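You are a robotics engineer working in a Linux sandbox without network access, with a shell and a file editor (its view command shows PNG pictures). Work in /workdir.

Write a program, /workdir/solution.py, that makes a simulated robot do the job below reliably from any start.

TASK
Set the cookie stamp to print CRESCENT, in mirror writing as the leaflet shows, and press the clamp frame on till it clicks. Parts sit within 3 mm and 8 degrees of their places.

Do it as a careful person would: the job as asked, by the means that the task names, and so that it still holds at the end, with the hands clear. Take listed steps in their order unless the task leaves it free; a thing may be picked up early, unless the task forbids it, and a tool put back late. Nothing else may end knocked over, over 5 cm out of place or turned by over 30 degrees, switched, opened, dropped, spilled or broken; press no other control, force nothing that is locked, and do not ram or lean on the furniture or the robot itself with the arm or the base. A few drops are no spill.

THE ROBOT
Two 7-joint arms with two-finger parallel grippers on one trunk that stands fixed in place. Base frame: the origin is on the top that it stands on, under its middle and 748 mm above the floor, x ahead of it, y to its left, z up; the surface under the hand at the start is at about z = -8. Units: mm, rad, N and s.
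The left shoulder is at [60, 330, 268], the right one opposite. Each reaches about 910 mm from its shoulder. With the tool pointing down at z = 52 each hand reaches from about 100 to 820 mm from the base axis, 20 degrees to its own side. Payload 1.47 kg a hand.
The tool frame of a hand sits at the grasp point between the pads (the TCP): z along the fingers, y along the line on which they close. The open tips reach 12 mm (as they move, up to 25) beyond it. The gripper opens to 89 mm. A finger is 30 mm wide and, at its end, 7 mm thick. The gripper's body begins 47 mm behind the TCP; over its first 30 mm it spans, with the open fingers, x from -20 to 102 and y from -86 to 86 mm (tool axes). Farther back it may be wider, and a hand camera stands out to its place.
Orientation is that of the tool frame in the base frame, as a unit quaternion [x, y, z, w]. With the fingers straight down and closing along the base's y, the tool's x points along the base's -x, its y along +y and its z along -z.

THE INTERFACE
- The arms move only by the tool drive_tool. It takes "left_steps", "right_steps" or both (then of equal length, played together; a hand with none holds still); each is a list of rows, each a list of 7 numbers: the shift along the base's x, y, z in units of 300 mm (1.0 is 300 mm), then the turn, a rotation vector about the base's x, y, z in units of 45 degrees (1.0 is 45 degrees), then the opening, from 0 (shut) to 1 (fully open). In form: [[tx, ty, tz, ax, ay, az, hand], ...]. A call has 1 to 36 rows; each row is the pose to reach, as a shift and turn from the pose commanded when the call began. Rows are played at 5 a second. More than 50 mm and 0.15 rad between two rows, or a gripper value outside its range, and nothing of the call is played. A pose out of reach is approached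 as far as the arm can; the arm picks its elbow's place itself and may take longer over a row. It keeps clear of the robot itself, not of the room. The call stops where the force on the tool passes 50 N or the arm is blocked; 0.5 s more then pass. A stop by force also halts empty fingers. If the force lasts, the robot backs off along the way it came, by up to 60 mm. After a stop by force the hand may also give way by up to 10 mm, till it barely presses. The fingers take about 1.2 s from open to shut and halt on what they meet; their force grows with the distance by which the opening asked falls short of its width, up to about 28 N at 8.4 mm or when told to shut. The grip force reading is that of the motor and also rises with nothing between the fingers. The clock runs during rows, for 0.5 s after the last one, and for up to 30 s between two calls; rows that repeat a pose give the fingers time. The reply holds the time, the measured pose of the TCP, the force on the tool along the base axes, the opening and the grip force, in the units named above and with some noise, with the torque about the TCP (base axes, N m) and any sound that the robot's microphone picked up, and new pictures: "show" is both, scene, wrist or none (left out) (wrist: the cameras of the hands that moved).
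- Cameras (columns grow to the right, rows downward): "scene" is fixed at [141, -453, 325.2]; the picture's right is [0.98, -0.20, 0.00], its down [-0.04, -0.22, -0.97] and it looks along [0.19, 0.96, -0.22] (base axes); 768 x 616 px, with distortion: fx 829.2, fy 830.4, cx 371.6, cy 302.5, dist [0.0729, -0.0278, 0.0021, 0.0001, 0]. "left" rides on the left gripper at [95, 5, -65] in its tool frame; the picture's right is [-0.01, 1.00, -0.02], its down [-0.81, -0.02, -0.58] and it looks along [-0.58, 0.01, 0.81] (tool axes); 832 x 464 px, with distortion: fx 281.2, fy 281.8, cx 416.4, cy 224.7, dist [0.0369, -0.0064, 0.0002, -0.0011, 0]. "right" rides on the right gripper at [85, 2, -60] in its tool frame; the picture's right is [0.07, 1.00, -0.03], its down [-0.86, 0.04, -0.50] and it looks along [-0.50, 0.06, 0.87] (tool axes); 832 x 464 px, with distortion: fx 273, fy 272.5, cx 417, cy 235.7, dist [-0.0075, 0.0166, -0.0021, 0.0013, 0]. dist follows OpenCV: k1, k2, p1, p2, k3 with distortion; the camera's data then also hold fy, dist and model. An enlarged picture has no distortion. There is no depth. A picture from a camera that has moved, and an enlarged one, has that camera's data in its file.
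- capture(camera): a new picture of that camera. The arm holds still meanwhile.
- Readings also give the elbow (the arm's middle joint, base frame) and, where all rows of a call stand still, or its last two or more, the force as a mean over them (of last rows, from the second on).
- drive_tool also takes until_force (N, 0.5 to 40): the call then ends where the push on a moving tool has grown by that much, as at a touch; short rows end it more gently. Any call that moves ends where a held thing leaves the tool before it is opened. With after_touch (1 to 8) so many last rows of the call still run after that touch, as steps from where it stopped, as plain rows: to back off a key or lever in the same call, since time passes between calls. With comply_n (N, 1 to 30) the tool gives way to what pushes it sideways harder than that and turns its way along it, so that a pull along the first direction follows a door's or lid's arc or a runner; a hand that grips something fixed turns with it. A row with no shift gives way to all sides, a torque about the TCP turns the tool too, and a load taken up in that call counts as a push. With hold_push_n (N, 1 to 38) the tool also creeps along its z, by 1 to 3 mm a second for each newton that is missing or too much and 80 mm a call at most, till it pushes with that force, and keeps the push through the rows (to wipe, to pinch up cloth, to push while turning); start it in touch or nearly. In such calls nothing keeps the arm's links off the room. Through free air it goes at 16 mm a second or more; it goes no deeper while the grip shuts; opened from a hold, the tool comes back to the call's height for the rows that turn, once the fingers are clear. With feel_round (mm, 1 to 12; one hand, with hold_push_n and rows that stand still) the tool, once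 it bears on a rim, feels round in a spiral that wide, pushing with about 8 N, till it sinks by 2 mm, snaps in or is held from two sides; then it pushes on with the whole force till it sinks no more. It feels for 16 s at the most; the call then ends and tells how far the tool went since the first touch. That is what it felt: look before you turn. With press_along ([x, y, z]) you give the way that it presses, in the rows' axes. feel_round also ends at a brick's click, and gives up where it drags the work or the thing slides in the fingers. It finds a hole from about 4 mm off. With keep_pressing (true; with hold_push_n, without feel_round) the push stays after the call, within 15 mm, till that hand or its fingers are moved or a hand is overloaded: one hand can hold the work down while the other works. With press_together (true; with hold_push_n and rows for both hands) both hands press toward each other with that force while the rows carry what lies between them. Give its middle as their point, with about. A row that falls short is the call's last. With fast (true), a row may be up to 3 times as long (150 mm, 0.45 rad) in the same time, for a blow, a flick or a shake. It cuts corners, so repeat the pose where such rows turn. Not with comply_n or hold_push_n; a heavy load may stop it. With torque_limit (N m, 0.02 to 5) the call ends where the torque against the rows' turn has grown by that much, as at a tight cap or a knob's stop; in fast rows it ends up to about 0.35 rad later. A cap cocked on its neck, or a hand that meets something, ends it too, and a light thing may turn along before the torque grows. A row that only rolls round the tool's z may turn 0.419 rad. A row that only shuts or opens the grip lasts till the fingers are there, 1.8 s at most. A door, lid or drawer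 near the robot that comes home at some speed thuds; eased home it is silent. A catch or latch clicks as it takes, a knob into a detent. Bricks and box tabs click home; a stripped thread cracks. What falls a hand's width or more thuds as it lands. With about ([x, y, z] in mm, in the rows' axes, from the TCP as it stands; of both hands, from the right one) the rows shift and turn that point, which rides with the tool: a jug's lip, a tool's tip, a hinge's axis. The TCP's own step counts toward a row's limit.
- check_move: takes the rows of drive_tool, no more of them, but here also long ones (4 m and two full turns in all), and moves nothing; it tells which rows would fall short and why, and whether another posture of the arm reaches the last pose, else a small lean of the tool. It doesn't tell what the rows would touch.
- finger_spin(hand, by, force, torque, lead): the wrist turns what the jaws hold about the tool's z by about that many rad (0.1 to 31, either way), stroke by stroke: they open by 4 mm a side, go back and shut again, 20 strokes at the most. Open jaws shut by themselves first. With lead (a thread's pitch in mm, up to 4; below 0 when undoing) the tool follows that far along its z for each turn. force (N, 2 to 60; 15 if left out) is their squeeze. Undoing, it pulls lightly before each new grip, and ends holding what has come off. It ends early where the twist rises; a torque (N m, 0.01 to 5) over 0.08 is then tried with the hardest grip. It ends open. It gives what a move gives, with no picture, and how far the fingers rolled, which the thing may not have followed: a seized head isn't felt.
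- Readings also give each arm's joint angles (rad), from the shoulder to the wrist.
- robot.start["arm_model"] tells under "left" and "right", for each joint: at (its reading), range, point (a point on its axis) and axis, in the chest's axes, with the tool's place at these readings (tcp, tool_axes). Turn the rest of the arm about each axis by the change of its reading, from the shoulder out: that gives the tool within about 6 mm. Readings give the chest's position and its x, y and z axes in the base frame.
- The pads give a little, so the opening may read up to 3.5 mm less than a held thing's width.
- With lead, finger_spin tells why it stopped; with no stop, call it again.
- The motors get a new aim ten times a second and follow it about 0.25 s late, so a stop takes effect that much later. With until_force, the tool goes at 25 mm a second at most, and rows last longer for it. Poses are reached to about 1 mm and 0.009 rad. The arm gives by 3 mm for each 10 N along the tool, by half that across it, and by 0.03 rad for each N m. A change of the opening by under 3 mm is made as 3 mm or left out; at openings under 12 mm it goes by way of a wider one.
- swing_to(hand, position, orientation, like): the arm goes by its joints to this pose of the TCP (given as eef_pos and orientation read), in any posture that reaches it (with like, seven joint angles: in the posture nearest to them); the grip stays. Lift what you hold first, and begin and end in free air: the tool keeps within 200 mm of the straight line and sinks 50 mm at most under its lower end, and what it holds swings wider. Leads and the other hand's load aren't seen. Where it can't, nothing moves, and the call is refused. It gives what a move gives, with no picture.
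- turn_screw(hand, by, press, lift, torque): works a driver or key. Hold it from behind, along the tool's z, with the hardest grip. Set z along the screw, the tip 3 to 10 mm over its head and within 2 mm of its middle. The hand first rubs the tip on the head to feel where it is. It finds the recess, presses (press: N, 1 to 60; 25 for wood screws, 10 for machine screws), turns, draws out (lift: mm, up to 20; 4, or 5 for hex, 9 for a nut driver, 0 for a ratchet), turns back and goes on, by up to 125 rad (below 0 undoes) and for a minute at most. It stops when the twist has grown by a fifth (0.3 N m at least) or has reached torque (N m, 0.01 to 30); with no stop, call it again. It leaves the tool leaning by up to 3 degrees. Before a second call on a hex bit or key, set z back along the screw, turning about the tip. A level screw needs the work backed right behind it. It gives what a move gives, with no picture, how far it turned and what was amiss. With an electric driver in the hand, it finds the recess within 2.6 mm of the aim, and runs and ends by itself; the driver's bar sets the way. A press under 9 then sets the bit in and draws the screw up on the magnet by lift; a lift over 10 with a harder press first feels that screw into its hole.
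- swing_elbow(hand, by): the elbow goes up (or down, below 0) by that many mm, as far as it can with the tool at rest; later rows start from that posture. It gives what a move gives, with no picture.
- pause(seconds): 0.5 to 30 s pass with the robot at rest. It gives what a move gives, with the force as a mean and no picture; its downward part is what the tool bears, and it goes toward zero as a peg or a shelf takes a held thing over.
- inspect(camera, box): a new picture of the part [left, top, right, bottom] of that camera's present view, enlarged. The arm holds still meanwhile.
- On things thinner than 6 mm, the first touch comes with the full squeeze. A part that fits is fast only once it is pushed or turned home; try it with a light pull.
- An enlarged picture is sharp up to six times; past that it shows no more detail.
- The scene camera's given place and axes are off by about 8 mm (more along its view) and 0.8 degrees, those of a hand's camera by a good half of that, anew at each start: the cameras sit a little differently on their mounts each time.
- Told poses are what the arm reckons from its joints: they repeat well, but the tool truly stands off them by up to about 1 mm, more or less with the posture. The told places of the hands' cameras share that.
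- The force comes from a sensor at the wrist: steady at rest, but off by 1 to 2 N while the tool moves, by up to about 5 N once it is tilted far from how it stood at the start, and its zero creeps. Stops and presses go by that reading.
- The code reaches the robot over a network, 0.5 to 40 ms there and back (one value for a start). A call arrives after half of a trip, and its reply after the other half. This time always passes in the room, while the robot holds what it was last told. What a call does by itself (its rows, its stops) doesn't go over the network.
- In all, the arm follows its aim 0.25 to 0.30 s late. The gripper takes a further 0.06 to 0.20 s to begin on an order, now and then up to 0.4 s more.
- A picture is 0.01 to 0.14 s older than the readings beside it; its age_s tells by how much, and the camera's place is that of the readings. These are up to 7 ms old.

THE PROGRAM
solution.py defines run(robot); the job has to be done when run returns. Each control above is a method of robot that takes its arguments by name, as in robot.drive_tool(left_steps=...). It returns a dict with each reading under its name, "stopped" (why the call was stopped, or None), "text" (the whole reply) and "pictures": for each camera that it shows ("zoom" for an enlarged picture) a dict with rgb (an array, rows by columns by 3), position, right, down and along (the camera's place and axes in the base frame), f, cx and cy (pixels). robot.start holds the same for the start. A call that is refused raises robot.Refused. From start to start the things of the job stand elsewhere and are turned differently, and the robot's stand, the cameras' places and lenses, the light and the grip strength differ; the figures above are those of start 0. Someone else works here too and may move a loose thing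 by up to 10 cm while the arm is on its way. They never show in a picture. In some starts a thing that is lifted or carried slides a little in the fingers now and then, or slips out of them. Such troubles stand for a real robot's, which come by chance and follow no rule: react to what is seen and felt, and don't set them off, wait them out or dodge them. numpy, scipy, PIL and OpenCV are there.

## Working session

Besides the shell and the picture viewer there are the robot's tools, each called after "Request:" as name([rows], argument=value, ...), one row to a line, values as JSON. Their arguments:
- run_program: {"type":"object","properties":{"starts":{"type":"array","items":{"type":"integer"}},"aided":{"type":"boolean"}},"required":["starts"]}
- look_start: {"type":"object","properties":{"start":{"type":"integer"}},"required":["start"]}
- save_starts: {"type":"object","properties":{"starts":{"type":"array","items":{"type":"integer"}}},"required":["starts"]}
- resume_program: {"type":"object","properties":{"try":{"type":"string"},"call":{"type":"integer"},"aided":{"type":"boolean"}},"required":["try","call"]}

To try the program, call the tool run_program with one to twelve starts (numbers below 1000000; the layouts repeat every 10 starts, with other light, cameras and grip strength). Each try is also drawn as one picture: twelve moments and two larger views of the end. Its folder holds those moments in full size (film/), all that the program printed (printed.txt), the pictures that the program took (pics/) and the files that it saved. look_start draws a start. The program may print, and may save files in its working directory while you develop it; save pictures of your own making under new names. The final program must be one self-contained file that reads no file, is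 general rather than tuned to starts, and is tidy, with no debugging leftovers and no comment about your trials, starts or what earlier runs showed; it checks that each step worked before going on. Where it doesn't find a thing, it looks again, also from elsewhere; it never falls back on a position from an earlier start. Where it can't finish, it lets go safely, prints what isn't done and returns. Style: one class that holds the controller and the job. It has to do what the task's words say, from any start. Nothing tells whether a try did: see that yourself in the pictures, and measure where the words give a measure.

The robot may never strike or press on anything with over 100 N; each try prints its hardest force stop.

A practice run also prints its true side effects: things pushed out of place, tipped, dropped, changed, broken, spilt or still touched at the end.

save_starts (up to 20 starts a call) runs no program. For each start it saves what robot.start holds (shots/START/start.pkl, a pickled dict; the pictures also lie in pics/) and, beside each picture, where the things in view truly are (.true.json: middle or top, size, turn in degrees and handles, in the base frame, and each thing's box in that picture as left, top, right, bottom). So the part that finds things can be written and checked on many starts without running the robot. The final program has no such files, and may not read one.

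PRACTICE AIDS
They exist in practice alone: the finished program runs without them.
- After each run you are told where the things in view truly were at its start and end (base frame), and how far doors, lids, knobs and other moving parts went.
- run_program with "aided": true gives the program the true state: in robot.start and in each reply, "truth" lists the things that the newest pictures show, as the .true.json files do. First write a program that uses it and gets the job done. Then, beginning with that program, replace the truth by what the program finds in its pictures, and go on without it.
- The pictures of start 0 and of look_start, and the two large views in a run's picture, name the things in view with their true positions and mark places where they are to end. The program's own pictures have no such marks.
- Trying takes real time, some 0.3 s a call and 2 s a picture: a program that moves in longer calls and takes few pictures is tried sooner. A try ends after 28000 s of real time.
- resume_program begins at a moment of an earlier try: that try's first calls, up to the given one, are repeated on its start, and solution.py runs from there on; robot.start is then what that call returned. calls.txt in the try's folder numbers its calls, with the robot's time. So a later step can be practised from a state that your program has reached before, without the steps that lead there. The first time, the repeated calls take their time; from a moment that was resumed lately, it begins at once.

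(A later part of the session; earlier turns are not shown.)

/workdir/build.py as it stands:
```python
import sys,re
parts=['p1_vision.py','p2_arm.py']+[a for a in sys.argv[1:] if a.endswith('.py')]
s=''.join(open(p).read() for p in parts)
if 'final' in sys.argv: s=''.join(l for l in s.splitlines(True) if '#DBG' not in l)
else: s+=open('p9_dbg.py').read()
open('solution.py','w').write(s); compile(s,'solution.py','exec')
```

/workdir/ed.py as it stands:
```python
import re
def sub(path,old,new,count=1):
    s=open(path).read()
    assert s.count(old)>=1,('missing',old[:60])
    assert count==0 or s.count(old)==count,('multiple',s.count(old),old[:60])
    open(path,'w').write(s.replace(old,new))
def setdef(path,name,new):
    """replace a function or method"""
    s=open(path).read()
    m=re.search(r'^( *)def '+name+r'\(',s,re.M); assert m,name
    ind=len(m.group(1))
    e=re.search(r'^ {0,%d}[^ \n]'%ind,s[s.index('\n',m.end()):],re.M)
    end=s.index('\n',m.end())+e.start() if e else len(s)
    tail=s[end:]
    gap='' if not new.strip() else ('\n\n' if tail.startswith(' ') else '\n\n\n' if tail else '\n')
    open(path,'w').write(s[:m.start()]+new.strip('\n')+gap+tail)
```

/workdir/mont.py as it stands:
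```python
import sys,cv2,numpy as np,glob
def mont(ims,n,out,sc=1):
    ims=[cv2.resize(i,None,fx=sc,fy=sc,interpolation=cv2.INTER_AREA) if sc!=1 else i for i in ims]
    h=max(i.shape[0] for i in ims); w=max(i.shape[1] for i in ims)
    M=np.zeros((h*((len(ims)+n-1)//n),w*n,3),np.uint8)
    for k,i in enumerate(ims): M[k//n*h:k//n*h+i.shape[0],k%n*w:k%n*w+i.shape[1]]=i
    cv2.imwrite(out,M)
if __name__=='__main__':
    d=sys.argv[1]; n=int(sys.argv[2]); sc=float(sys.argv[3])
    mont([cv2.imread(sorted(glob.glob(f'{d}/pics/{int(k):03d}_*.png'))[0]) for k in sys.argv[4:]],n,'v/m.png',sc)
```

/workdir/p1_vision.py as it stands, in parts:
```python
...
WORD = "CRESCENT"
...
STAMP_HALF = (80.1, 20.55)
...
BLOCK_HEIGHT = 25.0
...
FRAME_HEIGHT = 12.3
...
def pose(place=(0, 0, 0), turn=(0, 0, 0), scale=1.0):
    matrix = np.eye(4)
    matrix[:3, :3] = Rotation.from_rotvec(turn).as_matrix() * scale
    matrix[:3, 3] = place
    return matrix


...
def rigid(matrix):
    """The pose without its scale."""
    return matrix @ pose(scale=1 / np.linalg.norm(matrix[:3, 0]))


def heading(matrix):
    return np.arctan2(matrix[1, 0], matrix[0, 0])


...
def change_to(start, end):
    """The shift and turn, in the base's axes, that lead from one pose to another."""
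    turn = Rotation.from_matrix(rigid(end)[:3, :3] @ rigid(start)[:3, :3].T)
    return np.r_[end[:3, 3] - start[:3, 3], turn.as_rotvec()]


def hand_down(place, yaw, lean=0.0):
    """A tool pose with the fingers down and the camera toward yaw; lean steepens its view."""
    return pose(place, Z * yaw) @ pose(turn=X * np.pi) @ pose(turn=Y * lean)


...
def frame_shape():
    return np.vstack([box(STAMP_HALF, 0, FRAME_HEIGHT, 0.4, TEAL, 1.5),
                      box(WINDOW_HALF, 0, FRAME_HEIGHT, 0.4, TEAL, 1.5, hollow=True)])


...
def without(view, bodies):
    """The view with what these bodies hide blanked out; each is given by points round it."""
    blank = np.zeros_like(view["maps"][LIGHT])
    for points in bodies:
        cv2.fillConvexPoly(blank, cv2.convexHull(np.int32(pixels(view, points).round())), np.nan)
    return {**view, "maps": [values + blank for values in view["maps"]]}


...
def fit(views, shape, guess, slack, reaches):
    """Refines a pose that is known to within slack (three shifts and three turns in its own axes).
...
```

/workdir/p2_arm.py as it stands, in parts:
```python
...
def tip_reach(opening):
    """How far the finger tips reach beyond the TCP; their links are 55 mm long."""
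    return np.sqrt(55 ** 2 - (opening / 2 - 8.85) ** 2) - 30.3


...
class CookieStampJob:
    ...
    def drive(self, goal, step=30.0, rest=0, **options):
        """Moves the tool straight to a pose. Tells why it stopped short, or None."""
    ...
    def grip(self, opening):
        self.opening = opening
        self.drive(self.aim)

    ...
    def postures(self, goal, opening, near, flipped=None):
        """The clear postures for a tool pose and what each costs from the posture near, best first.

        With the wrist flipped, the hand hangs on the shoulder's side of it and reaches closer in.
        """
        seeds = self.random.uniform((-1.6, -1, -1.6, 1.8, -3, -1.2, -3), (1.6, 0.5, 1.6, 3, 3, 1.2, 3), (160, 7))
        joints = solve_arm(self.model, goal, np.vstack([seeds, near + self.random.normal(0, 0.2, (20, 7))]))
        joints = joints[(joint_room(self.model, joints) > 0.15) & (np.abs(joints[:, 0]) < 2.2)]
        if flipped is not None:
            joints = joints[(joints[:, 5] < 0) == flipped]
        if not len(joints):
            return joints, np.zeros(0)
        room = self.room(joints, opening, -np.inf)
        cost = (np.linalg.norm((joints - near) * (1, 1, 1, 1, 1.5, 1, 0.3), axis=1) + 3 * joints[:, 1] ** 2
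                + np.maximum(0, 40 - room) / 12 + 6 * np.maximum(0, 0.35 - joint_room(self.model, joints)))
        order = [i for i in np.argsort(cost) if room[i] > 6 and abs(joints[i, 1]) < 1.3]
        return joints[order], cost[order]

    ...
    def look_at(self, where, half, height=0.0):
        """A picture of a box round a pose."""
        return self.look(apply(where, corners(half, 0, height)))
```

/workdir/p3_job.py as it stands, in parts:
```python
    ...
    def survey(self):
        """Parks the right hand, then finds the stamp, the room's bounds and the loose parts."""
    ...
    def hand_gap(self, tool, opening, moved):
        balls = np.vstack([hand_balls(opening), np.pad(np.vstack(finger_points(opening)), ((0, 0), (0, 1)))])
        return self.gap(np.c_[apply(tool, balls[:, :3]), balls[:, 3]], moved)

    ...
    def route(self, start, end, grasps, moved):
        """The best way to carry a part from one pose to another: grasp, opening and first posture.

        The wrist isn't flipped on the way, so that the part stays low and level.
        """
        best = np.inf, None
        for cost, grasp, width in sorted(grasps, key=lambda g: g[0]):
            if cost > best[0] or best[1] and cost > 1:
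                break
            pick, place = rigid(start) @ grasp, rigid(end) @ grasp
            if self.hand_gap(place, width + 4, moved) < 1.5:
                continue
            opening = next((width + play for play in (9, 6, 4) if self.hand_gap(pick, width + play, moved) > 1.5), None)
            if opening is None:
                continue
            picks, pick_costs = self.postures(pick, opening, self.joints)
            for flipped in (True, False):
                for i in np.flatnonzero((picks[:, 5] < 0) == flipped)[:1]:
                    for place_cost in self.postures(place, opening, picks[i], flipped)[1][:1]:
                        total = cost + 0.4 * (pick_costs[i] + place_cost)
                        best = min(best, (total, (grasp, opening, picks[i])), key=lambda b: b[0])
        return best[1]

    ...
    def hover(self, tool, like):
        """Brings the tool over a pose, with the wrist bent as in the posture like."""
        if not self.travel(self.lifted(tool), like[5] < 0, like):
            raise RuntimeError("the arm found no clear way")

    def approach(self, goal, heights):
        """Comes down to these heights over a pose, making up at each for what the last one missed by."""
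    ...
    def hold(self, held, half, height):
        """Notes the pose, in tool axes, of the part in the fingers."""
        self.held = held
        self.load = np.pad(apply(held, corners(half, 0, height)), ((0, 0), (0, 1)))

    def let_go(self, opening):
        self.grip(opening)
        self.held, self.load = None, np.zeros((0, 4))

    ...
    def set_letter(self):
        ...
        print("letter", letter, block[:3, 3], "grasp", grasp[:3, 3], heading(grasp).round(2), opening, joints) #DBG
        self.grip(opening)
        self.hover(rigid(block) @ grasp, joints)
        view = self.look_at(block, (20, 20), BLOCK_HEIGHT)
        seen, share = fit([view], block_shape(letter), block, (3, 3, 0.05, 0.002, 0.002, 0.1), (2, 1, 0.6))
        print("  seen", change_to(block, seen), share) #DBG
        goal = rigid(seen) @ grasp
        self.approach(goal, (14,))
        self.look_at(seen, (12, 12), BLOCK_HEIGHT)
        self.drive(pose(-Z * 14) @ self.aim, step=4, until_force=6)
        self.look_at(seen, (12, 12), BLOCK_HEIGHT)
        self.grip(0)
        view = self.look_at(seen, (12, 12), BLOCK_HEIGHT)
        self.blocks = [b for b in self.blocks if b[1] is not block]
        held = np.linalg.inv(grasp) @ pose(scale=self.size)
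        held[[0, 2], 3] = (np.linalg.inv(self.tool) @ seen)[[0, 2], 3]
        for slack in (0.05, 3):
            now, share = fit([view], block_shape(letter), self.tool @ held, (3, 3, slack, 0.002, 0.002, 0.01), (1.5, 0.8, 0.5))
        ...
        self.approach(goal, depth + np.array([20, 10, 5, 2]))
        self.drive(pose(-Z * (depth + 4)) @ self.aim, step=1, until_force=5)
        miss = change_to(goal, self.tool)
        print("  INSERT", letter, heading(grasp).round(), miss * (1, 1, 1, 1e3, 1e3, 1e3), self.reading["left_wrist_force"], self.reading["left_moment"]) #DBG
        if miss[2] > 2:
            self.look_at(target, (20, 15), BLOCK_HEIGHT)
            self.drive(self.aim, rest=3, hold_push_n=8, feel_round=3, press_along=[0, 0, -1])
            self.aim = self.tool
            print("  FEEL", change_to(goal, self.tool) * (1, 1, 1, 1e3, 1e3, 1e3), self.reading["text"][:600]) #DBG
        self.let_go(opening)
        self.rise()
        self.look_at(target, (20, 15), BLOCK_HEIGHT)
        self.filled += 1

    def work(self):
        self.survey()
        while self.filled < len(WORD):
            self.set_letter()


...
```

```bash
cd /workdir && grep -vE "^    (pic|[0-9.]+ (swing|drive))" runs/010_start0/trace.txt | cut -c1-330
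```

```text
line (np.float32(0.3712447), array([281.1 , 602.19,  -9.  ]), array([-0.04,  1.  ,  0.  ]))
line (np.float32(0.09170218), array([445.22, 374.25,  -9.  ]), array([0.99, 0.12, 0.  ]))
  stamp view 0.98
  stamp view 0.92
  stamp view 0.98
  stamp view 0.98
  stamp view 0.88
cal [ 0.6  -2.3  -1.39] [ 2.32 -4.73 -0.17] stamp [288.67 354.47  37.48] -87.0 1.051 0.31
line (np.float32(0.37131637), array([277.9 , 601.24,  -7.74]), array([-0.04,  1.  ,  0.  ]))
line (np.float32(0.09221506), array([442.02, 373.3 ,  -7.74]), array([0.99, 0.12, 0.  ]))
blocks [('C', [340.0, 427.0]), ('N', [342.0, 466.0]), ('T', [339.0, 523.0]), ('R', [355.0, 375.0]), ('A', [356.0, 343.0]), ('S', [362.0, 198.0]), ('L', [360.0, 254.0]), ('E', [358.0, 314.0]), ('C', [361.0, 157.0]), ('E', [373.0, 115.0])] frame [224.9  217.73  -8.27]
letter C [339.89 426.93  -4.2 ] grasp [-5.53 -0.   41.97] 3.14 23.825916073147248 [ 0.32  0.34 -0.78  2.36 -2.71 -0.58  0.87]
  seen [-0.37 -0.08  0.01  0.    0.    0.06] 0.7
     stage 14 [ 0.03 -0.07 -0.08  5.2   2.42 -3.12]
  in hand [ -0.17   0.56  -0.03   1.15   1.4  -10.55] 0.396969696969697
  in hand [  1.52   0.54  -1.85   0.9    0.5  -12.15] 0.48484848484848486
  in hand [  4.06   0.33  -2.43   0.94  91.07 -12.46] 0.509090909090909
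  in hand [ -0.81   0.42  -0.01   0.18   1.49 -10.22] 0.4818181818181818
  stamp [ 0.47  0.38  0.   -0.07 -0.    0.19] 0.8837209302325582
     stage 26.834642161379936 [ 0.15 -0.25  0.52  4.38  0.32  2.94]
     stage 16.834642161379936 [ 0.25  0.05 -0.48 -5.55  1.51 -5.55]
     stage 11.834642161379936 [-0.05 -0.05  0.02  4.38  0.32  2.94]
     stage 8.834642161379936 [-0.25  0.05 -0.28  4.38  0.32  2.94]
  INSERT C 3.0 [-0.15 -0.55 -0.75  0.11  1.64  2.94] [-0.4, -0.7, 1.1] [-0.05, -0.05, 0.01]
letter R [355.17 375.16  -4.2 ] grasp [ 5.53 -0.   41.97] 3.14 23.825916073147248 [ 0.67  0.41 -1.    2.38 -2.53 -0.62 -2.63]
  seen [-0.87 -0.1   0.02  0.   -0.    0.04] 0.735632183908046
     stage 14 [ 0.08  0.38  0.11  4.76  3.77 -1.22]
  in hand [ 0.22  0.22 -0.04 -0.51  2.18 -4.36] 0.6925287356321839
  in hand [ 0.69  0.27 -0.54 -1.12  0.41 -1.09] 0.7068965517241379
  in hand [ 0.92  0.34 -1.35 -1.38 -8.13  3.92] 0.6810344827586207
  in hand [-0.19  0.24 -0.04 -0.13  2.53 -5.68] 0.6120689655172413
  stamp [ 0.02  0.69  0.   -0.03  0.01 -3.26] 0.8818897637795275
     stage 26.834642161379936 [ 0.04 -0.21  0.26  1.24 -4.3  -0.97]
     stage 16.834642161379936 [ 0.14 -0.41 -0.04  3.88  4.25 -0.98]
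     stage 11.834642161379936 [-0.16  0.49 -0.04 -3.22  5.51 -0.98]
     stage 8.834642161379936 [-0.16  0.29 -0.34 -7.25 -4.48  0.48]
  INSERT R 3.0 [ 0.24  0.19  6.   -5.87 -3.04  0.47] [-0.1, 0.0, 0.8] [-0.01, -0.05, 0.01]
  FEEL [ -0.16   0.39   5.6  -14.11 -14.48  47.2 ] t: 112.4
left_eef_pos: [290.8, 304.1, 78.6]
left_orientation: [0.674, 0.738, -0.001, 0.011]
left_wrist_force: [-1.0, -2.6, 8.5]
left_mean force: [-0.67, -1.03, 7.91]
left_moment: [-0.07, -0.07, -0.06]
left_width: 15.1
left_grasp_force: 27.7
left_joint angles: [1.705, 0.262, -1.789, 2.588, -2.681, -0.651, -1.946]
left_elbow: [102.1, 259.0, 553.9]
right_eef_pos: [390.3, -269.1, 360.5]
right_orientation: [0.0, 1.0, 0.0, 0.0]
right_wrist_force: [-0.1, 0.1, -0.1]
right_mean force: [-0.09, 0.13, -0.02]
right_moment: [-0.01, -0.03, -0.01]
right_width: 88.7
right_grasp_force: 0.0
right_joint angles: [
letter E [358.34 313.52  -4.2 ] grasp [ 5.53 -0.   41.97] 3.14 23.825916073147248 [ 0.87  0.41 -0.98  2.37 -2.54 -0.62 -2.5 ]
  seen [-0.14  0.34  0.01  0.   -0.   -0.05] 0.6345029239766082
     stage 14 [-0.06  0.37 -0.08 -0.81  0.22 -1.04]
  in hand [  0.06   0.21  -0.03  -1.09   0.46 -10.52] 0.5701754385964912
  in hand [ 2.02  0.23 -1.71  0.03 -0.    2.31] 0.6432748538011696
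  in hand [  1.19   0.27  -1.65   0.26 -42.29   3.77] 0.631578947368421
  in hand [ 0.13  0.27 -0.01 -0.84 -0.16 -6.43] 0.564327485380117
  stamp [-0.12 -0.01  0.   -0.02  0.    2.07] 0.8740157480314961
     stage 26.834642161379936 [ 0.12 -0.21 -0.25  1.28  0.59  4.37]
     stage 16.834642161379936 [-0.28 -0.11  0.25  1.28  0.59 -4.12]
     stage 11.834642161379936 [-0.08  0.29  0.25  2.73 -0.79 -2.73]
     stage 8.834642161379936 [-0.28  0.59  0.05 -5.82  1.83  5.75]
  INSERT E 3.0 [ 0.22  0.29  6.58 -7.27  3.22  4.38] [-0.7, -0.2, 1.0] [0.03, -0.1, 0.01]
  FEEL [ 1.22 -0.61  5.68 -4.24 -5.2   0.1 ] t: 155.1
left_eef_pos: [291.3, 320.8, 78.2]
left_orientation: [0.69, 0.724, 0.0, 0.003]
left_wrist_force: [1.5, 1.4, 9.4]
left_mean force: [-1.02, 0.25, 8.25]
left_moment: [-0.04, -0.11, 0.05]
left_width: 15.1
left_grasp_force: 28.5
left_joint angles: [1.623, 0.251, -1.758, 2.58, -2.716, -0.649, -2.009]
left_elbow: [108.2, 263.8, 554.1]
right_eef_pos: [390.4, -269.0, 360.5]
right_orientation: [0.0, 1.0, 0.0, 0.0]
right_wrist_force: [0.1, 0.0, 0.0]
right_mean force: [-0.1, 0.08, 0.01]
right_moment: [0.0, 0.01, -0.01]
right_width: 88.7
right_grasp_force: 0.1
right_joint angles: [0.527, -0.494, -
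letter S [361.66 197.83  -4.2 ] grasp [ 5.53 -0.   41.97] 3.14 23.825916073147248 [ 1.09  0.49 -0.86  2.22 -2.54 -0.68 -0.98]
  seen [0.26 0.29 0.02 0.   0.   0.07] 0.7382352941176471
     stage 14 [-0.32 -0.13  0.32  1.19  0.66  1.95]
  in hand [  0.01   0.29  -0.04   0.73   1.63 -10.8 ] 0.6323529411764706
  in hand [ 0.99  0.39 -1.21 -0.51 -0.33 -9.48] 0.6735294117647059
  in hand [ 0.78  0.13 -0.96  0.07 -8.75 -7.96] 0.6823529411764706
  in hand [  0.06   0.1   -0.03   0.01   0.88 -11.04] 0.6029411764705882
  stamp [ 0.65 -0.71 -0.   -0.   -0.01  0.63] 0.875
     stage 26.834642161379936 [ 0.15  0.3   0.35  2.38 -4.15  3.32]
     stage 16.834642161379936 [ 0.15 -0.9   0.15 -1.95 -0.   -2.33]
     stage 11.834642161379936 [ 0.25  0.3   0.05 -1.95 -0.   -2.33]
     stage 8.834642161379936 [ 0.05  0.3  -0.05 -1.95 -0.   -2.33]
  INSERT S 3.0 [ 0.05  0.3   6.69 -1.95 -0.   -2.33] [-0.5, 0.7, 1.3] [-0.02, -0.03, 0.01]
  FEEL [ -0.05   1.9    5.79 -27.34  -3.38 -36.27] t: 205.1
left_eef_pos: [289.9, 340.9, 78.1]
left_orientation: [0.705, 0.709, -0.009, 0.011]
left_wrist_force: [1.1, -1.7, 7.8]
left_mean force: [-1.05, 0.36, 8.08]
left_moment: [-0.19, -0.13, 0.06]
left_width: 15.1
left_grasp_force: 27.5
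left_joint angles: [-1.574, -0.15, 1.382, 2.566, -2.841, -0.63, -2.005]
left_elbow: [112.1, 295.9, 559.2]
right_eef_pos: [390.4, -269.1, 360.4]
right_orientation: [0.0, 1.0, 0.0, 0.0]
right_wrist_force: [0.0, 0.0, 0.1]
right_mean force: [-0.14, 0.14, 0.07]
right_moment: [0.02, -0.02, -0.01]
right_width: 88.7
right_grasp_force: 0.1
right_joint angles: [0.527, -
letter C [361.12 157.38  -4.2 ] grasp [-5.53 -0.   41.97] 3.14 23.825916073147248 [-2.08 -0.46  2.46  2.17 -2.67 -0.66  0.14]
  seen [-0.04  0.16  0.02 -0.    0.   -0.06] 0.7909090909090909
     stage 14 [ 0.02  0.15  0.2   4.8  -0.74  3.09]
  in hand [-1.19  0.58  0.   -0.08  0.33 -8.77] 0.5181818181818182
  in hand [ 1.03  0.48 -1.7   0.52  0.44 -1.49] 0.5606060606060606
  in hand [-0.9   0.23  0.89  0.03 88.51 -4.14] 0.6303030303030303
  in hand [-1.14  0.26 -0.    0.34  1.43 -9.32] 0.5818181818181818
  stamp [ 0.61 -0.36  0.    0.    0.   -1.4 ] 0.859375
     stage 26.834642161379936 [ 0.15 -0.36 -0.24  0.08 -3.87  0.81]
     stage 16.834642161379936 [ 0.05 -0.26  0.66 -1.42  0.34  0.8 ]
     stage 11.834642161379936 [-0.05  0.34 -0.54  1.41  0.4   0.8 ]
     stage 8.834642161379936 [ 0.05  0.14  0.06 -1.42  0.34  0.8 ]
  INSERT C 3.0 [ 0.15 -0.16  4.6  -1.42  0.34  0.8 ] [-0.5, -0.4, 0.8] [-0.01, -0.1, 0.0]
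  FEEL [-0.35  0.14 -1.1  -1.42  0.34  0.8 ] t: 241.7
left_eef_pos: [287.9, 370.2, 71.6]
left_orientation: [0.692, 0.722, -0.001, 0.001]
left_wrist_force: [-0.7, -0.1, 0.8]
left_mean force: [-1.27, -1.62, 6.42]
left_moment: [0.0, -0.12, 0.02]
left_width: 15.1
left_grasp_force: 28.4
left_joint angles: [-1.819, -0.258, 1.471, 2.581, -2.698, -0.635, -2.246]
left_elbow: [127.9, 274.9, 553.0]
right_eef_pos: [390.4, -269.0, 360.4]
right_orientation: [0.0, 1.0, 0.0, 0.0]
right_wrist_force: [-0.1, 0.1, 0.0]
right_mean force: [-0.07, 0.15, 0.18]
right_moment: [-0.01, -0.02, -0.01]
right_width: 88.7
right_grasp_force: 0.1
right_joint angles: [0.52
letter E [373.32 115.    -4.2 ] grasp [ 5.53 -0.   41.97] 3.14 23.825916073147248 [-2.04 -0.56  2.45  2.03 -2.61 -0.73  1.39]
  seen [-0.03  0.26  0.02 -0.    0.   -0.01] 0.7719298245614035
     stage 14 [-0.21  0.1   0.02  2.11  0.29 -0.9 ]
  in hand [ -0.22   0.25  -0.02   0.8    0.51 -10.18] 0.6198830409356725
  in hand [ 0.17  0.26 -0.47  0.63 -0.4  -8.31] 0.6461988304093568
  in hand [  0.74   0.19  -1.34   0.56 -31.25   0.15] 0.6900584795321637
  in hand [-0.16  0.18 -0.02 -0.4   0.47 -8.12] 0.5906432748538012
  stamp [ 0.22  0.72 -0.   -0.04 -0.02 -3.21] 0.8809523809523809
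     stage 26.834642161379936 [ 0.39 -0.08  0.07  3.36 -0.3   1.42]
     stage 16.834642161379936 [-0.21  0.12 -0.03  0.53 -0.36  1.42]
     stage 11.834642161379936 [ 0.09  0.12  0.37  3.36 -0.3   1.42]
     stage 8.834642161379936 [-0.01 -0.18 -0.43 -6.57  0.91 -7.06]
  INSERT E 3.0 [ 0.29 -0.18  6.41 -6.57  0.91 -7.06] [-0.7, -0.4, 1.4] [0.06, -0.1, 0.01]
  FEEL [ -0.11  -2.88   5.61  -6.57   0.9  -21.21] t: 295.1
left_eef_pos: [287.5, 374.1, 78.1]
left_orientation: [0.7, 0.714, -0.003, 0.002]
left_wrist_force: [1.7, 1.4, 7.4]
left_mean force: [-0.64, 0.53, 8.08]
left_moment: [-0.01, -0.12, 0.08]
left_width: 15.1
left_grasp_force: 27.7
left_joint angles: [-1.78, -0.241, 1.419, 2.571, -2.731, -0.654, -2.251]
left_elbow: [124.2, 280.1, 553.9]
right_eef_pos: [390.4, -269.1, 360.4]
right_orientation: [0.0, 1.0, 0.0, 0.0]
right_wrist_force: [0.0, 0.1, 0.3]
right_mean force: [-0.05, 0.13, 0.27]
right_moment: [0.0, -0.02, -0.01]
right_width: 88.7
right_grasp_force: 0.1
right_joint angles: [0.527, -0.4
letter N [342.4  465.76  -4.2 ] grasp [ 5.53 -0.   41.97] 3.14 23.825916073147248 [-0.89  0.33  0.55  2.3   2.82 -0.58 -2.36]
  seen [-0.74 -0.46  0.01  0.   -0.   -0.04] 0.6428571428571429
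     stage 14 [-0.44 -0.17  0.22 -2.67 -0.62  6.28]
  in hand [ -0.3   -0.07  -0.01  -0.08   0.27 -14.72] 0.5595238095238095
  in hand [ 0.96 -0.04 -1.12 -0.5   0.14 -1.8 ] 0.5952380952380952
  in hand [ 0.87  0.06 -1.24 -0.87  3.42  2.1 ] 0.6309523809523809
  in hand [-0.19 -0.   -0.02 -0.    2.09 -8.06] 0.6369047619047619
  stamp [-0.69 -0.65  0.    0.01 -0.   -0.5 ] 0.8823529411764706
     stage 26.834642161379936 [ 0.74  0.46 -0.04  4.91  0.16 -4.18]
     stage 16.834642161379936 [-0.06 -0.14 -0.14 -2.19  1.42  4.31]
     stage 11.834642161379936 [-0.86 -0.04 -0.14 -5.02  1.35 -4.18]
     stage 8.834642161379936 [ 0.14 -0.04  0.46  3.53 -1.28  7.14]
  INSERT N 3.0 [ 0.64  0.06  6.69  3.53 -1.28  7.14] [-0.5, 0.2, 1.0] [-0.01, -0.09, 0.02]
  FEEL [ 1.84 -1.54  5.99 -3.45 -5.68  1.49] t: 348.3
left_eef_pos: [287.7, 392.5, 78.3]
left_orientation: [0.691, 0.723, 0.0, 0.004]
left_wrist_force: [0.5, 0.9, 5.7]
left_mean force: [-1.19, 1.45, 8.3]
left_moment: [-0.03, -0.17, 0.03]
left_width: 15.1
left_grasp_force: 27.7
left_joint angles: [-1.789, 0.323, 1.716, 2.573, 2.628, -0.679, -1.178]
left_elbow: [91.7, 425.0, 547.9]
right_eef_pos: [390.4, -269.1, 360.4]
right_orientation: [0.0, 1.0, 0.0, 0.0]
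right_wrist_force: [0.0, 0.2, 0.2]
right_mean force: [0.09, 0.04, 0.34]
right_moment: [-0.03, -0.01, 0.0]
right_width: 88.7
right_grasp_force: 0.1
right_joint angles: [0.527, -0.494, -
letter T [339.08 522.74  -4.2 ] grasp [-10.32  -0.    40.38] 3.14 23.825916073147248 [-1.88 -0.39  1.5   2.81  1.19  0.38  2.2 ]
  seen [-0.93 -0.02  0.04 -0.    0.   -0.02] 0.8646864686468647
     stage 14 [-0.19 -0.52  0.47 -1.67 -0.74 -2.12]
  in hand [ -0.65   0.43   0.13  -0.86   0.78 -11.29] 0.6468646864686468
  in hand [ -0.76   0.43   0.24  -0.81   0.85 -11.33] 0.6237623762376238
  in hand [  1.41   0.36  -0.67  -0.31 150.58  -8.06] 0.5775577557755776
  in hand [ -1.12   0.45   0.25  -2.27   0.47 -14.69] 0.5181518151815182
  stamp [ 0.76 -0.33 -0.   -0.02 -0.   -0.75] 0.9298245614035088
     stage 26.834642161379936 [-0.21 -0.69 -0.03 -0.68 -0.83  4.63]
     stage 16.834642161379936 [ 0.09  0.41 -0.13 -2.09 -0.3  -3.96]
     stage 11.834642161379936 [ 0.09  0.41  0.17 -2.09 -0.3  -3.96]
     stage 8.834642161379936 [ 0.19 -0.19  0.47  2.19 -3.59  4.92]
  INSERT T 3.0 [ 0.09 -0.49  4.7  -0.68 -0.83  4.63] [-0.3, -0.3, 0.8] [0.02, -0.03, 0.02]
  FEEL [-0.81 -0.69 -1.1  -0.83  7.61  3.78] t: 385.7
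left_eef_pos: [284.4, 429.3, 70.7]
left_orientation: [0.689, 0.718, -0.072, 0.07]
left_wrist_force: [-0.8, -0.4, 1.4]
left_mean force: [-1.42, -1.95, 6.9]
left_moment: [0.05, -0.07, 0.03]
left_width: 15.1
left_grasp_force: 27.9
left_joint angles: [-1.065, -0.461, 0.599, 2.904, 0.597, 0.829, 0.628]
left_elbow: [42.1, 235.9, 550.1]
right_eef_pos: [390.4, -269.1, 360.4]
right_orientation: [0.0, 1.0, 0.0, 0.0]
right_wrist_force: [0.2, 0.0, 0.3]
right_mean force: [0.03, -0.03, 0.3]
right_moment: [0.01, 0.02, 0.0]
right_width: 88.7
right_grasp_force: 0.0
right_joint angles: [0.527, -0.494, 
```

View /workdir/runs/010_start0/film.png

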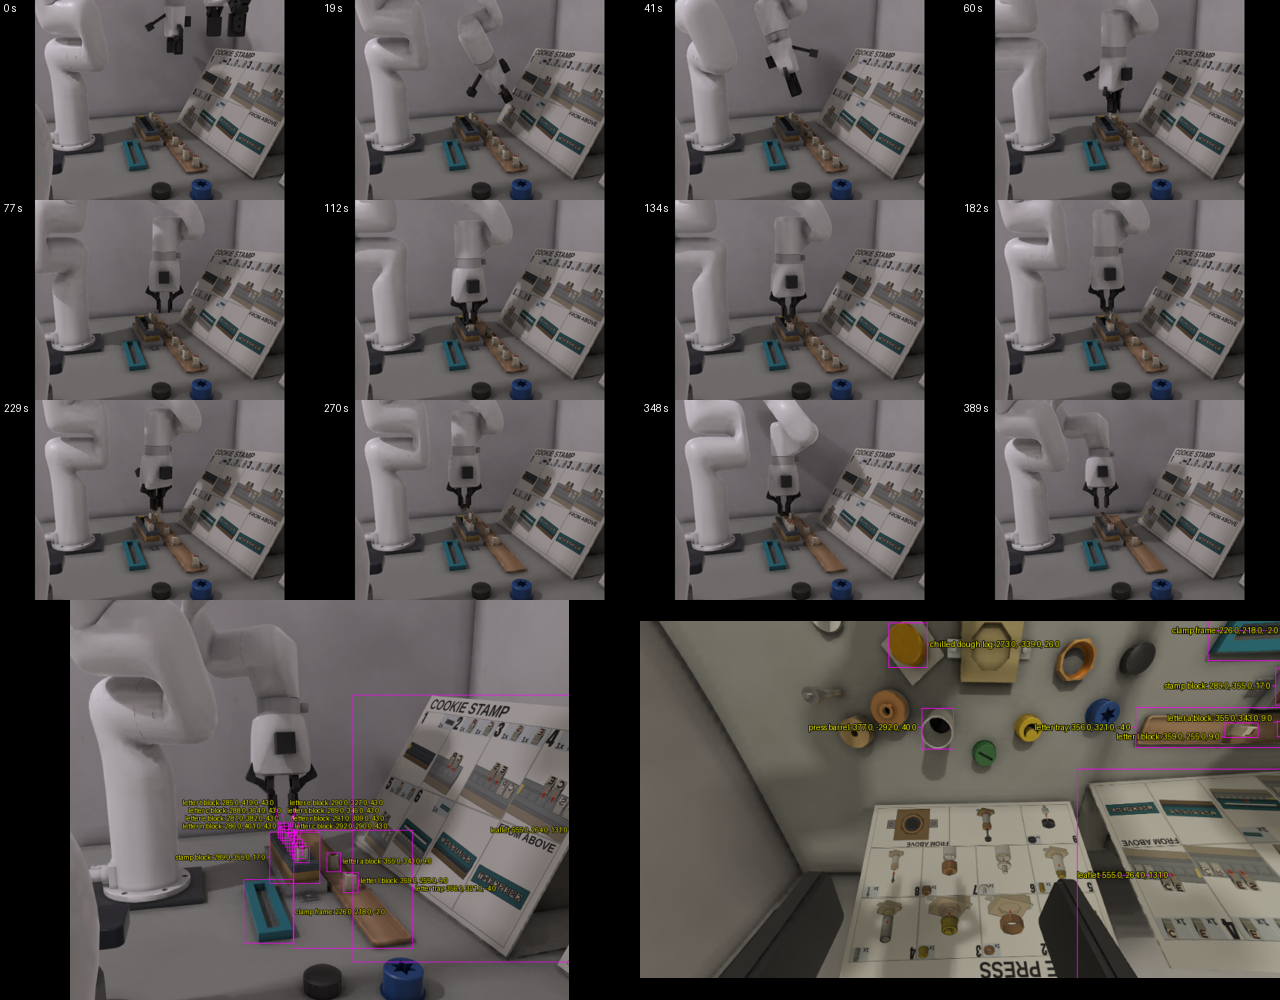

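```bash
cd /workdir && cat > show.py <<'E'
import sys,glob,cv2,numpy as np
from mont import mont
d=glob.glob('runs/'+sys.argv[1]+'*')[0]; fs=sorted(glob.glob(d+'/pics/*_zoom.png'),key=lambda f:int(f.split('/')[-1].split('_')[0]))
mont([(255*(cv2.imread(fs[int(k)])/255.)**.7).astype(np.uint8) for k in sys.argv[4:]],int(sys.argv[2]),'v/m.png',float(sys.argv[3]))
E
sed -n '/^letter R/,/^letter E/p' runs/010_start0/trace.txt | grep -E "^    " | cut -c1-220; python3 show.py 010 3 0.62 18 19 20 21 22 23 24 25 33
```

```text
    73.9 drive [291.7 296.7  92.3] err [ 0.   0.7 -0.3] F [-0.4, 0.1, 0.3] w 24.0  
    75.6 swing [ 0.88  0.29 -1.17  2.32 -2.74 -0.74 -2.41] off 0.05 [353.6 369.4  92.5] err [-0.1 -0.4 -0.1] F [-0.3, 0.0, 0.5] w 24.0  
    pic 17 set_letter
    78.4 drive [353.1 370.   51.9] err [0.1 0.4 0.1] F [-0.5, -0.2, 0.5] w 24.0  
     stage 14 [ 0.08  0.38  0.11  4.76  3.77 -1.22]
    pic 18 set_letter
    80.7 drive [352.8 369.2  38. ] err [-0.2 -0.4  0.2] F [-0.4, 0.2, 0.3] w 24.0  
    pic 19 set_letter
    82.9 drive [353.  369.3  38.2] err [-0.  -0.3  0.4] F [-0.2, 0.1, 0.3] w 15.1  
    pic 20 set_letter
    85.5 drive [352.8 369.6 110.6] err [-0.2 -0.   0.2] F [-0.3, 0.0, 0.2] w 15.1  
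    87.2 swing [ 1.9   0.32 -1.98  2.54 -2.72 -0.77 -1.93] off 0.04 [290.9 302.7 110.2] err [-0.5 -0.  -0.2] F [-0.4, 0.1, 0.2] w 15.1  
    pic 21 set_letter
    pic 22 set_letter
    90.2 drive [291.  303.5 100.1] err [ 0.  -0.2  0.3] F [-0.2, -0.4, 0.6] w 15.1  
     stage 26.834642161379936 [ 0.04 -0.21  0.26  1.24 -4.3  -0.97]
    91.2 drive [291.1 303.3  89.8] err [ 0.2 -0.6  0.1] F [-0.4, -0.1, 0.5] w 15.1  
     stage 16.834642161379936 [ 0.14 -0.41 -0.04  3.88  4.25 -0.98]
    91.9 drive [290.8 304.2  84.8] err [-0.   0.1  0.1] F [-0.5, 0.1, 0.5] w 15.1  
     stage 11.834642161379936 [-0.16  0.49 -0.04 -3.22  5.51 -0.98]
    92.6 drive [290.8 304.   81.5] err [-0.1  0.2 -0.2] F [-0.1, -0.1, 0.6] w 15.1  
     stage 8.834642161379936 [-0.16  0.29 -0.34 -7.25 -4.48  0.48]
    94.3 drive [291.2 303.9  79. ] err [0.3 0.1 8.1] F [-0.1, 0.0, 0.8] w 15.1 stopped in row 6 (left hand): the force on the tool changed by as much as was asked; the commanded pose now lies on the row's line, as far al
    pic 23 set_letter
    112.4 drive [290.8 304.1  78.6] err [-0.4  0.2 -0.4] F [-1.0, -2.6, 8.5] w 15.1  {'the left tool went since the first touch': [-0.7, 0.2, -0.1]}
    114.0 drive [290.9 304.1  78.8] err [0.1 0.  0.2] F [-0.4, -0.3, 0.5] w 24.0  
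    114.7 drive [290.  305.   90.5] err [-0.8  0.9 -2.6] F [-0.2, 0.0, 0.5] w 24.0  
    pic 24 set_letter
```

View /workdir/v/m.png

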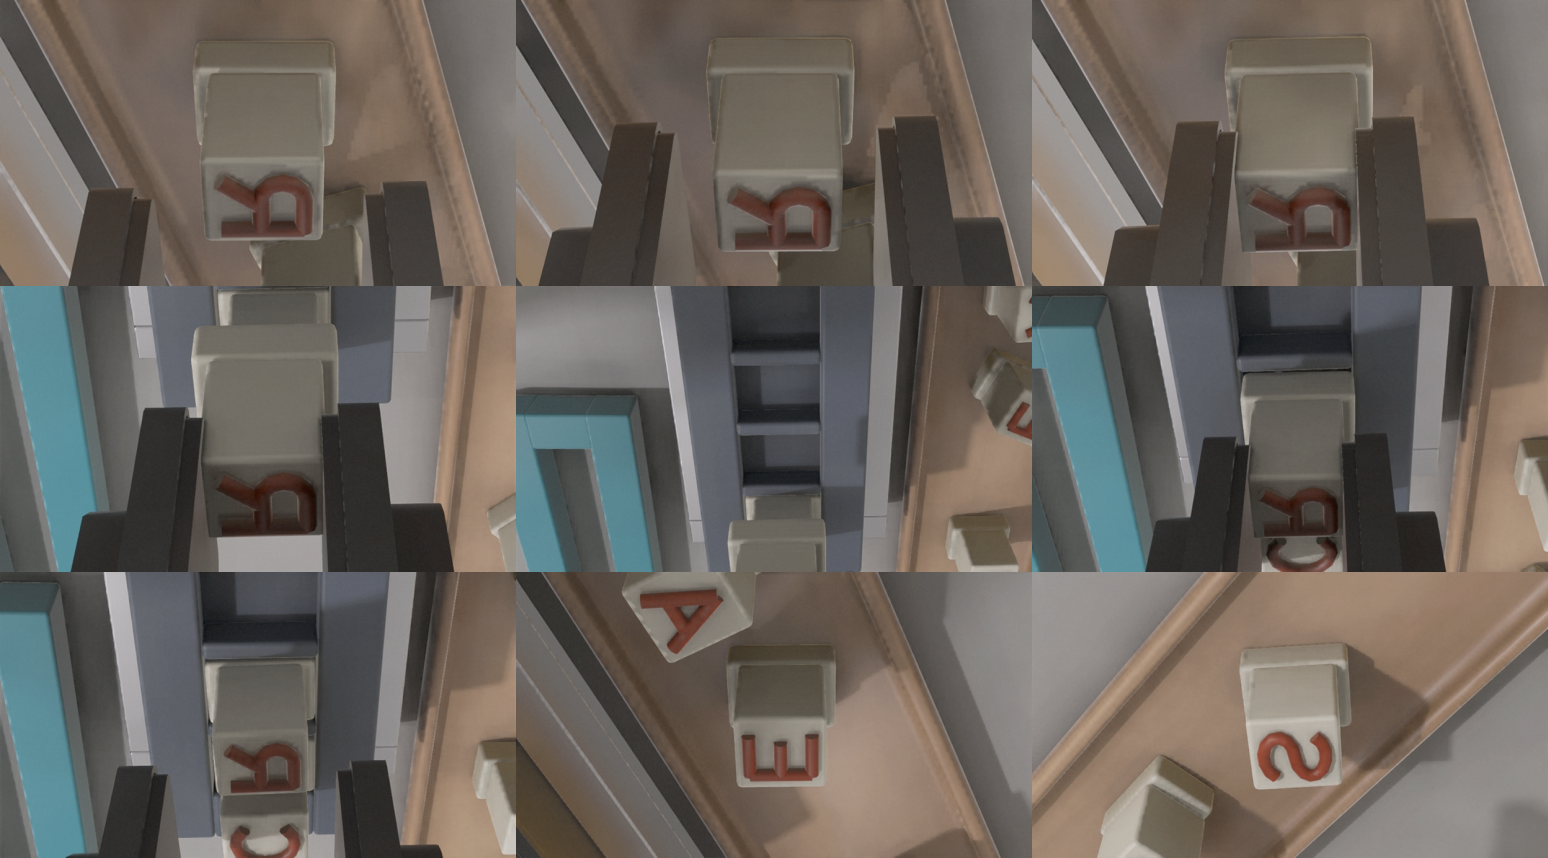

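```bash
cd /workdir && grep -m1 -o "stopped in row.*" runs/010_start0/trace.txt; python3 - <<'E'
from ed import *
sub('p3_job.py','if self.hand_gap(place, width + 4, moved) < 1.5:','if min(self.hand_gap(place, width + play, moved) for play in (0, 4)) < 1.5:')
sub('p3_job.py',', self.reading["text"][:600])',', self.reading["left_wrist_force"])')
sub('p3_job.py','''        self.look_at(seen, (12, 12), BLOCK_HEIGHT)
        self.drive(pose(-Z * 14)''','''        self.drive(pose(-Z * 14)''')
sub('p3_job.py','''    def work(self):
        self.survey()
        while self.filled < len(WORD):
            self.set_letter()
''','''    def frame_grasps(self):
        width = 2 * STAMP_HALF[1] * self.size
        for yaw in (np.pi, 0):
            for shift in (0, 15, -15, 30, -30):
                yield abs(shift) / 15, hand_down((shift, 0, 2.5 + tip_reach(width)), yaw), width

    def clamp(self):
        if np.cos(heading(self.frame) - heading(self.stamp)) < 0:
            self.frame = self.frame @ pose(turn=Z * np.pi)
        grasp, opening, joints = self.route(self.frame, self.stamp, self.frame_grasps(), self.frame)
        print("frame", self.frame[:3, 3], "grasp", grasp[:3, 3], heading(grasp).round(2), opening, joints) #DBG
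        self.grip(opening)
        self.hover(rigid(self.frame) @ grasp, joints)
        view = self.look_at(self.frame, (90, 30), FRAME_HEIGHT)
        seen, share = fit([without(view, view["fingers"])], frame_shape(), self.frame, (5, 5, 0.05, 0.002, 0.002, 0.1), (4, 2, 1, 0.6))
        print("  seen", change_to(self.frame, seen), share) #DBG
        self.approach(rigid(seen) @ grasp, (14,))
        self.drive(pose(-Z * 14) @ self.aim, step=4, until_force=6)
        self.grip(0)
        self.look_at(self.frame, (90, 30), FRAME_HEIGHT)
        held = np.linalg.inv(grasp) @ pose(scale=self.size)
        self.hold(held, STAMP_HALF, FRAME_HEIGHT)
        self.frame = None
        self.hover(self.stamp @ np.linalg.inv(held), self.joints)
        view = self.look_at(self.tool @ held, (90, 30), FRAME_HEIGHT)
        now, share = fit([without(view, view["fingers"])], frame_shape(), self.tool @ held, (3, 3, 0.05, 0.002, 0.1, 0.02), (2.5, 1.5, 0.8, 0.5))
        print("  in hand", change_to(held, np.linalg.inv(self.tool) @ now) * (1, 1, 1, 1e3, 1e3, 1e3), share) #DBG
        self.hold(np.linalg.inv(self.tool) @ now, STAMP_HALF, FRAME_HEIGHT)
        goal = self.stamp @ np.linalg.inv(self.held)
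        self.approach(goal, (27, 24))
        self.drive(pose(-Z * 26) @ self.aim, step=1.5, until_force=5)
        print("  FRAME", change_to(goal, self.tool) * (1, 1, 1, 1e3, 1e3, 1e3), self.reading["left_wrist_force"]) #DBG
        self.look_at(self.stamp, (90, 30), FRAME_HEIGHT)
        for force in (12, 24, 36):
            self.drive(self.aim, rest=8, hold_push_n=force)
            self.aim = self.tool
            print("  PRESS", force, change_to(goal, self.tool) * (1, 1, 1, 1e3, 1e3, 1e3), self.reading["left_wrist_force"], self.reading["text"][-200:]) #DBG
        self.let_go(opening)
        self.drive(pose(Z * 70) @ self.aim)
        self.look_at(self.stamp, (90, 30), FRAME_HEIGHT)

    def work(self):
        self.survey()
        while self.filled < len(WORD):
            self.set_letter()
        self.clamp()
''')
sub('p2_arm.py','(np.abs(joints[:, 0]) < 2.2)]','(np.abs(joints[:, [0, 2]]).max(axis=1) < 2.2)]')
E
python3 build.py p3_job.py
```

```text
stopped in row 11 (left hand): the force on the tool changed by as much as was asked; the commanded pose now lies on the row's line, as far along as the tool got {'stopped in row 11 (left hand)': "the force on the tool changed by as much as was asked; the commanded pose now lies on the row's line, as far along as the tool got"}
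```

Request:
run_program(starts=[1,4,5], aided=true)

```text
start 1: the program ran to its end; ended at 270 s after 231 calls; force stops 0; side effects: none; picture: runs/011_start1/film.png
truly, at the start (base frame, mm): letter c block middle [437.0, 236.0, 7.0], turned 21.0 degrees; letter r block middle [433.0, 137.0, 7.0], turned 136.0 degrees; letter e block middle [438.0, 432.0, 7.0], turned -177.0 degrees; letter s block middle [426.0, 399.0, 7.0], turned -156.0 degrees; letter c block middle [407.0, 72.0, 7.0], turned 177.0 degrees; letter e block middle [417.0, 371.0, 7.0], turned 70.0 degrees; letter n block middle [436.0, 305.0, 7.0], turned -66.0 degrees; letter t block middle [415.0, 112.0, 7.0], turned 30.0 degrees; clamp frame middle [224.0, 122.0, -3.0], turned -68.0 degrees; letter l block middle [424.0, 191.0, 7.0], turned 90.0 degrees; star die middle [346.0, 5.0, 6.0], turned -105.0 degrees; letter tray middle [425.0, 254.0, -4.0], turned -90.0 degrees; letter a block middle [425.0, 274.0, 7.0], turned -87.0 degrees; leaflet middle [600.0, 365.0, 119.0], turned -96.0 degrees; stamp block middle [294.0, 351.0, 14.0], turned -90.0 degrees; crescent die middle [334.0, -159.0, 6.0], turned -60.0 degrees
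truly, at the end (base frame, mm): letter c block middle [295.0, 295.0, 37.0], turned -90.0 degrees; letter r block middle [433.0, 137.0, 7.0], turned 136.0 degrees; letter e block middle [295.0, 327.0, 37.0], turned -90.0 degrees; letter s block middle [426.0, 399.0, 7.0], turned -156.0 degrees; letter c block middle [295.0, 359.0, 37.0], turned -90.0 degrees; letter e block middle [295.0, 375.0, 37.0], turned -90.0 degrees; letter n block middle [436.0, 305.0, 7.0], turned -66.0 degrees; letter t block middle [295.0, 408.0, 37.0], turned -91.0 degrees; clamp frame middle [295.0, 351.0, 37.0], turned -90.0 degrees; stamp block middle [295.0, 351.0, 14.0], turned -90.0 degrees; letter a block middle [425.0, 274.0, 7.0], turned -87.0 degrees; letter tray middle [425.0, 254.0, -4.0], turned -90.0 degrees; letter l block middle [424.0, 191.0, 7.0], turned 90.0 degrees; leaflet middle [585.0, -216.0, 119.0], turned -83.0 degrees; ribbon die middle [375.0, -236.0, 6.0], turned -123.0 degrees; leaflet middle [600.0, 365.0, 119.0], turned -96.0 degrees
    pic 48 clamp

start 4: the program ran to its end; ended at 327 s after 283 calls; force stops 0; side effects: none; picture: runs/011_start4/film.png
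truly, at the start (base frame, mm): letter c block middle [311.0, 353.0, 7.0], turned 157.0 degrees; letter r block middle [347.0, 203.0, 7.0], turned -60.0 degrees; letter e block middle [280.0, 482.0, 7.0], turned -92.0 degrees; letter s block middle [346.0, 264.0, 7.0], turned -79.0 degrees; letter c block middle [280.0, 547.0, 7.0], turned 12.0 degrees; letter e block middle [324.0, 224.0, 7.0], turned 120.0 degrees; letter n block middle [292.0, 437.0, 7.0], turned -91.0 degrees; letter t block middle [264.0, 582.0, 7.0], turned 146.0 degrees; clamp frame middle [144.0, 148.0, -4.0], turned -102.0 degrees; leaflet middle [473.0, 436.0, 122.0], turned -80.0 degrees; star die middle [365.0, 50.0, 5.0], turned -113.0 degrees; crescent die middle [334.0, -26.0, 5.0], turned -54.0 degrees; hand wheel middle [284.0, 97.0, 0.0], turned -112.0 degrees; letter a block middle [306.0, 407.0, 7.0], turned -77.0 degrees; ribbon die middle [413.0, -121.0, 5.0], turned -58.0 degrees; nose collar middle [250.0, -56.0, 0.0], turned -84.0 degrees
truly, at the end (base frame, mm): letter c block middle [311.0, 353.0, 7.0], turned 157.0 degrees; letter r block middle [234.0, 379.0, 36.0], turned -79.0 degrees; letter e block middle [231.0, 395.0, 36.0], turned -79.0 degrees; letter s block middle [228.0, 410.0, 36.0], turned -79.0 degrees; letter c block middle [237.0, 363.0, 36.0], turned -79.0 degrees; letter e block middle [221.0, 441.0, 36.0], turned -79.0 degrees; letter n block middle [218.0, 457.0, 36.0], turned -79.0 degrees; letter t block middle [215.0, 473.0, 36.0], turned -79.0 degrees; clamp frame middle [226.0, 418.0, 36.0], turned -79.0 degrees; stamp block middle [226.0, 418.0, 13.0], turned -79.0 degrees; letter a block middle [306.0, 407.0, 7.0], turned -77.0 degrees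; letter tray middle [310.0, 386.0, -5.0], turned -80.0 degrees; letter l block middle [321.0, 321.0, 7.0], turned 100.0 degrees; leaflet middle [473.0, 436.0, 122.0], turned -80.0 degrees; press barrel middle [416.0, -198.0, 42.0], turned -123.0 degrees; chilled dough log middle [297.0, -290.0, 25.0], turned -169.0 degrees
    pic 60 clamp

start 5: the program crashed; ended at 224 s after 195 calls; force stops 0; side effects: the hand isn't clear of stamp s3; picture: runs/011_start5/film.png
truly, at the start (base frame, mm): letter c block middle [362.0, 535.0, 7.0], turned -60.0 degrees; letter r block middle [386.0, 102.0, 7.0], turned -61.0 degrees; letter e block middle [380.0, 141.0, 7.0], turned -72.0 degrees; letter s block middle [375.0, 381.0, 7.0], turned 150.0 degrees; letter c block middle [382.0, 290.0, 7.0], turned 41.0 degrees; letter e block middle [365.0, 487.0, 7.0], turned 176.0 degrees; letter n block middle [374.0, 184.0, 7.0], turned 113.0 degrees; letter t block middle [372.0, 434.0, 7.0], turned -157.0 degrees; clamp frame middle [234.0, 114.0, -3.0], turned -70.0 degrees; leaflet middle [558.0, 389.0, 122.0], turned -89.0 degrees; stamp block middle [247.0, 359.0, 15.0], turned -86.0 degrees; letter a block middle [377.0, 326.0, 7.0], turned -83.0 degrees; leaflet middle [587.0, -167.0, 122.0], turned -80.0 degrees; letter tray middle [379.0, 302.0, -5.0], turned -86.0 degrees; star die middle [316.0, -2.0, 4.0], turned -71.0 degrees; crescent die middle [337.0, -104.0, 4.0], turned -96.0 degrees
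truly, at the end (base frame, mm): letter c block middle [250.0, 298.0, 40.0], turned -86.0 degrees; letter r block middle [250.0, 315.0, 40.0], turned -88.0 degrees; letter e block middle [249.0, 332.0, 40.0], turned -86.0 degrees; letter s block middle [247.0, 350.0, 40.0], turned 94.0 degrees; letter c block middle [381.0, 260.0, 7.0], turned 41.0 degrees; letter e block middle [365.0, 487.0, 7.0], turned 176.0 degrees; letter n block middle [374.0, 184.0, 7.0], turned 113.0 degrees; letter t block middle [372.0, 434.0, 7.0], turned -157.0 degrees; clamp frame middle [234.0, 114.0, -3.0], turned -70.0 degrees; stamp block middle [247.0, 359.0, 15.0], turned -86.0 degrees; letter a block middle [377.0, 326.0, 7.0], turned -83.0 degrees; letter tray middle [379.0, 302.0, -5.0], turned -86.0 degrees; letter l block middle [383.0, 231.0, 7.0], turned 94.0 degrees; leaflet middle [558.0, 389.0, 122.0], turned -89.0 degrees; leaflet middle [587.0, -167.0, 122.0], turned -80.0 degrees; press barrel middle [359.0, -323.0, 41.0], turned -124.0 degrees
Traceback (most recent call last):
  File "solution.py", line 953, in run
    try: _run(robot)
         ~~~~^^^^^^^
  File "solution.py", line 931, in run
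    CookieStampJob(robot).work()
    ~~~~~~~~~~~~~~~~~~~~~~~~~~^^
  File "solution.py", line 922, in work
    self.set_letter()
    ~~~~~~~~~~~~~~~^^
  File "solution.py", line 835, in set_letter
    self.hover(rigid(block) @ grasp, joints)
    ~~~~~~~~~~^^^^^^^^^^^^^^^^^^^^^^^^^^^^^^
  File "solution.py", line 795, in hover
    raise RuntimeError("the arm found no clear way")
RuntimeError: the arm found no clear way
```

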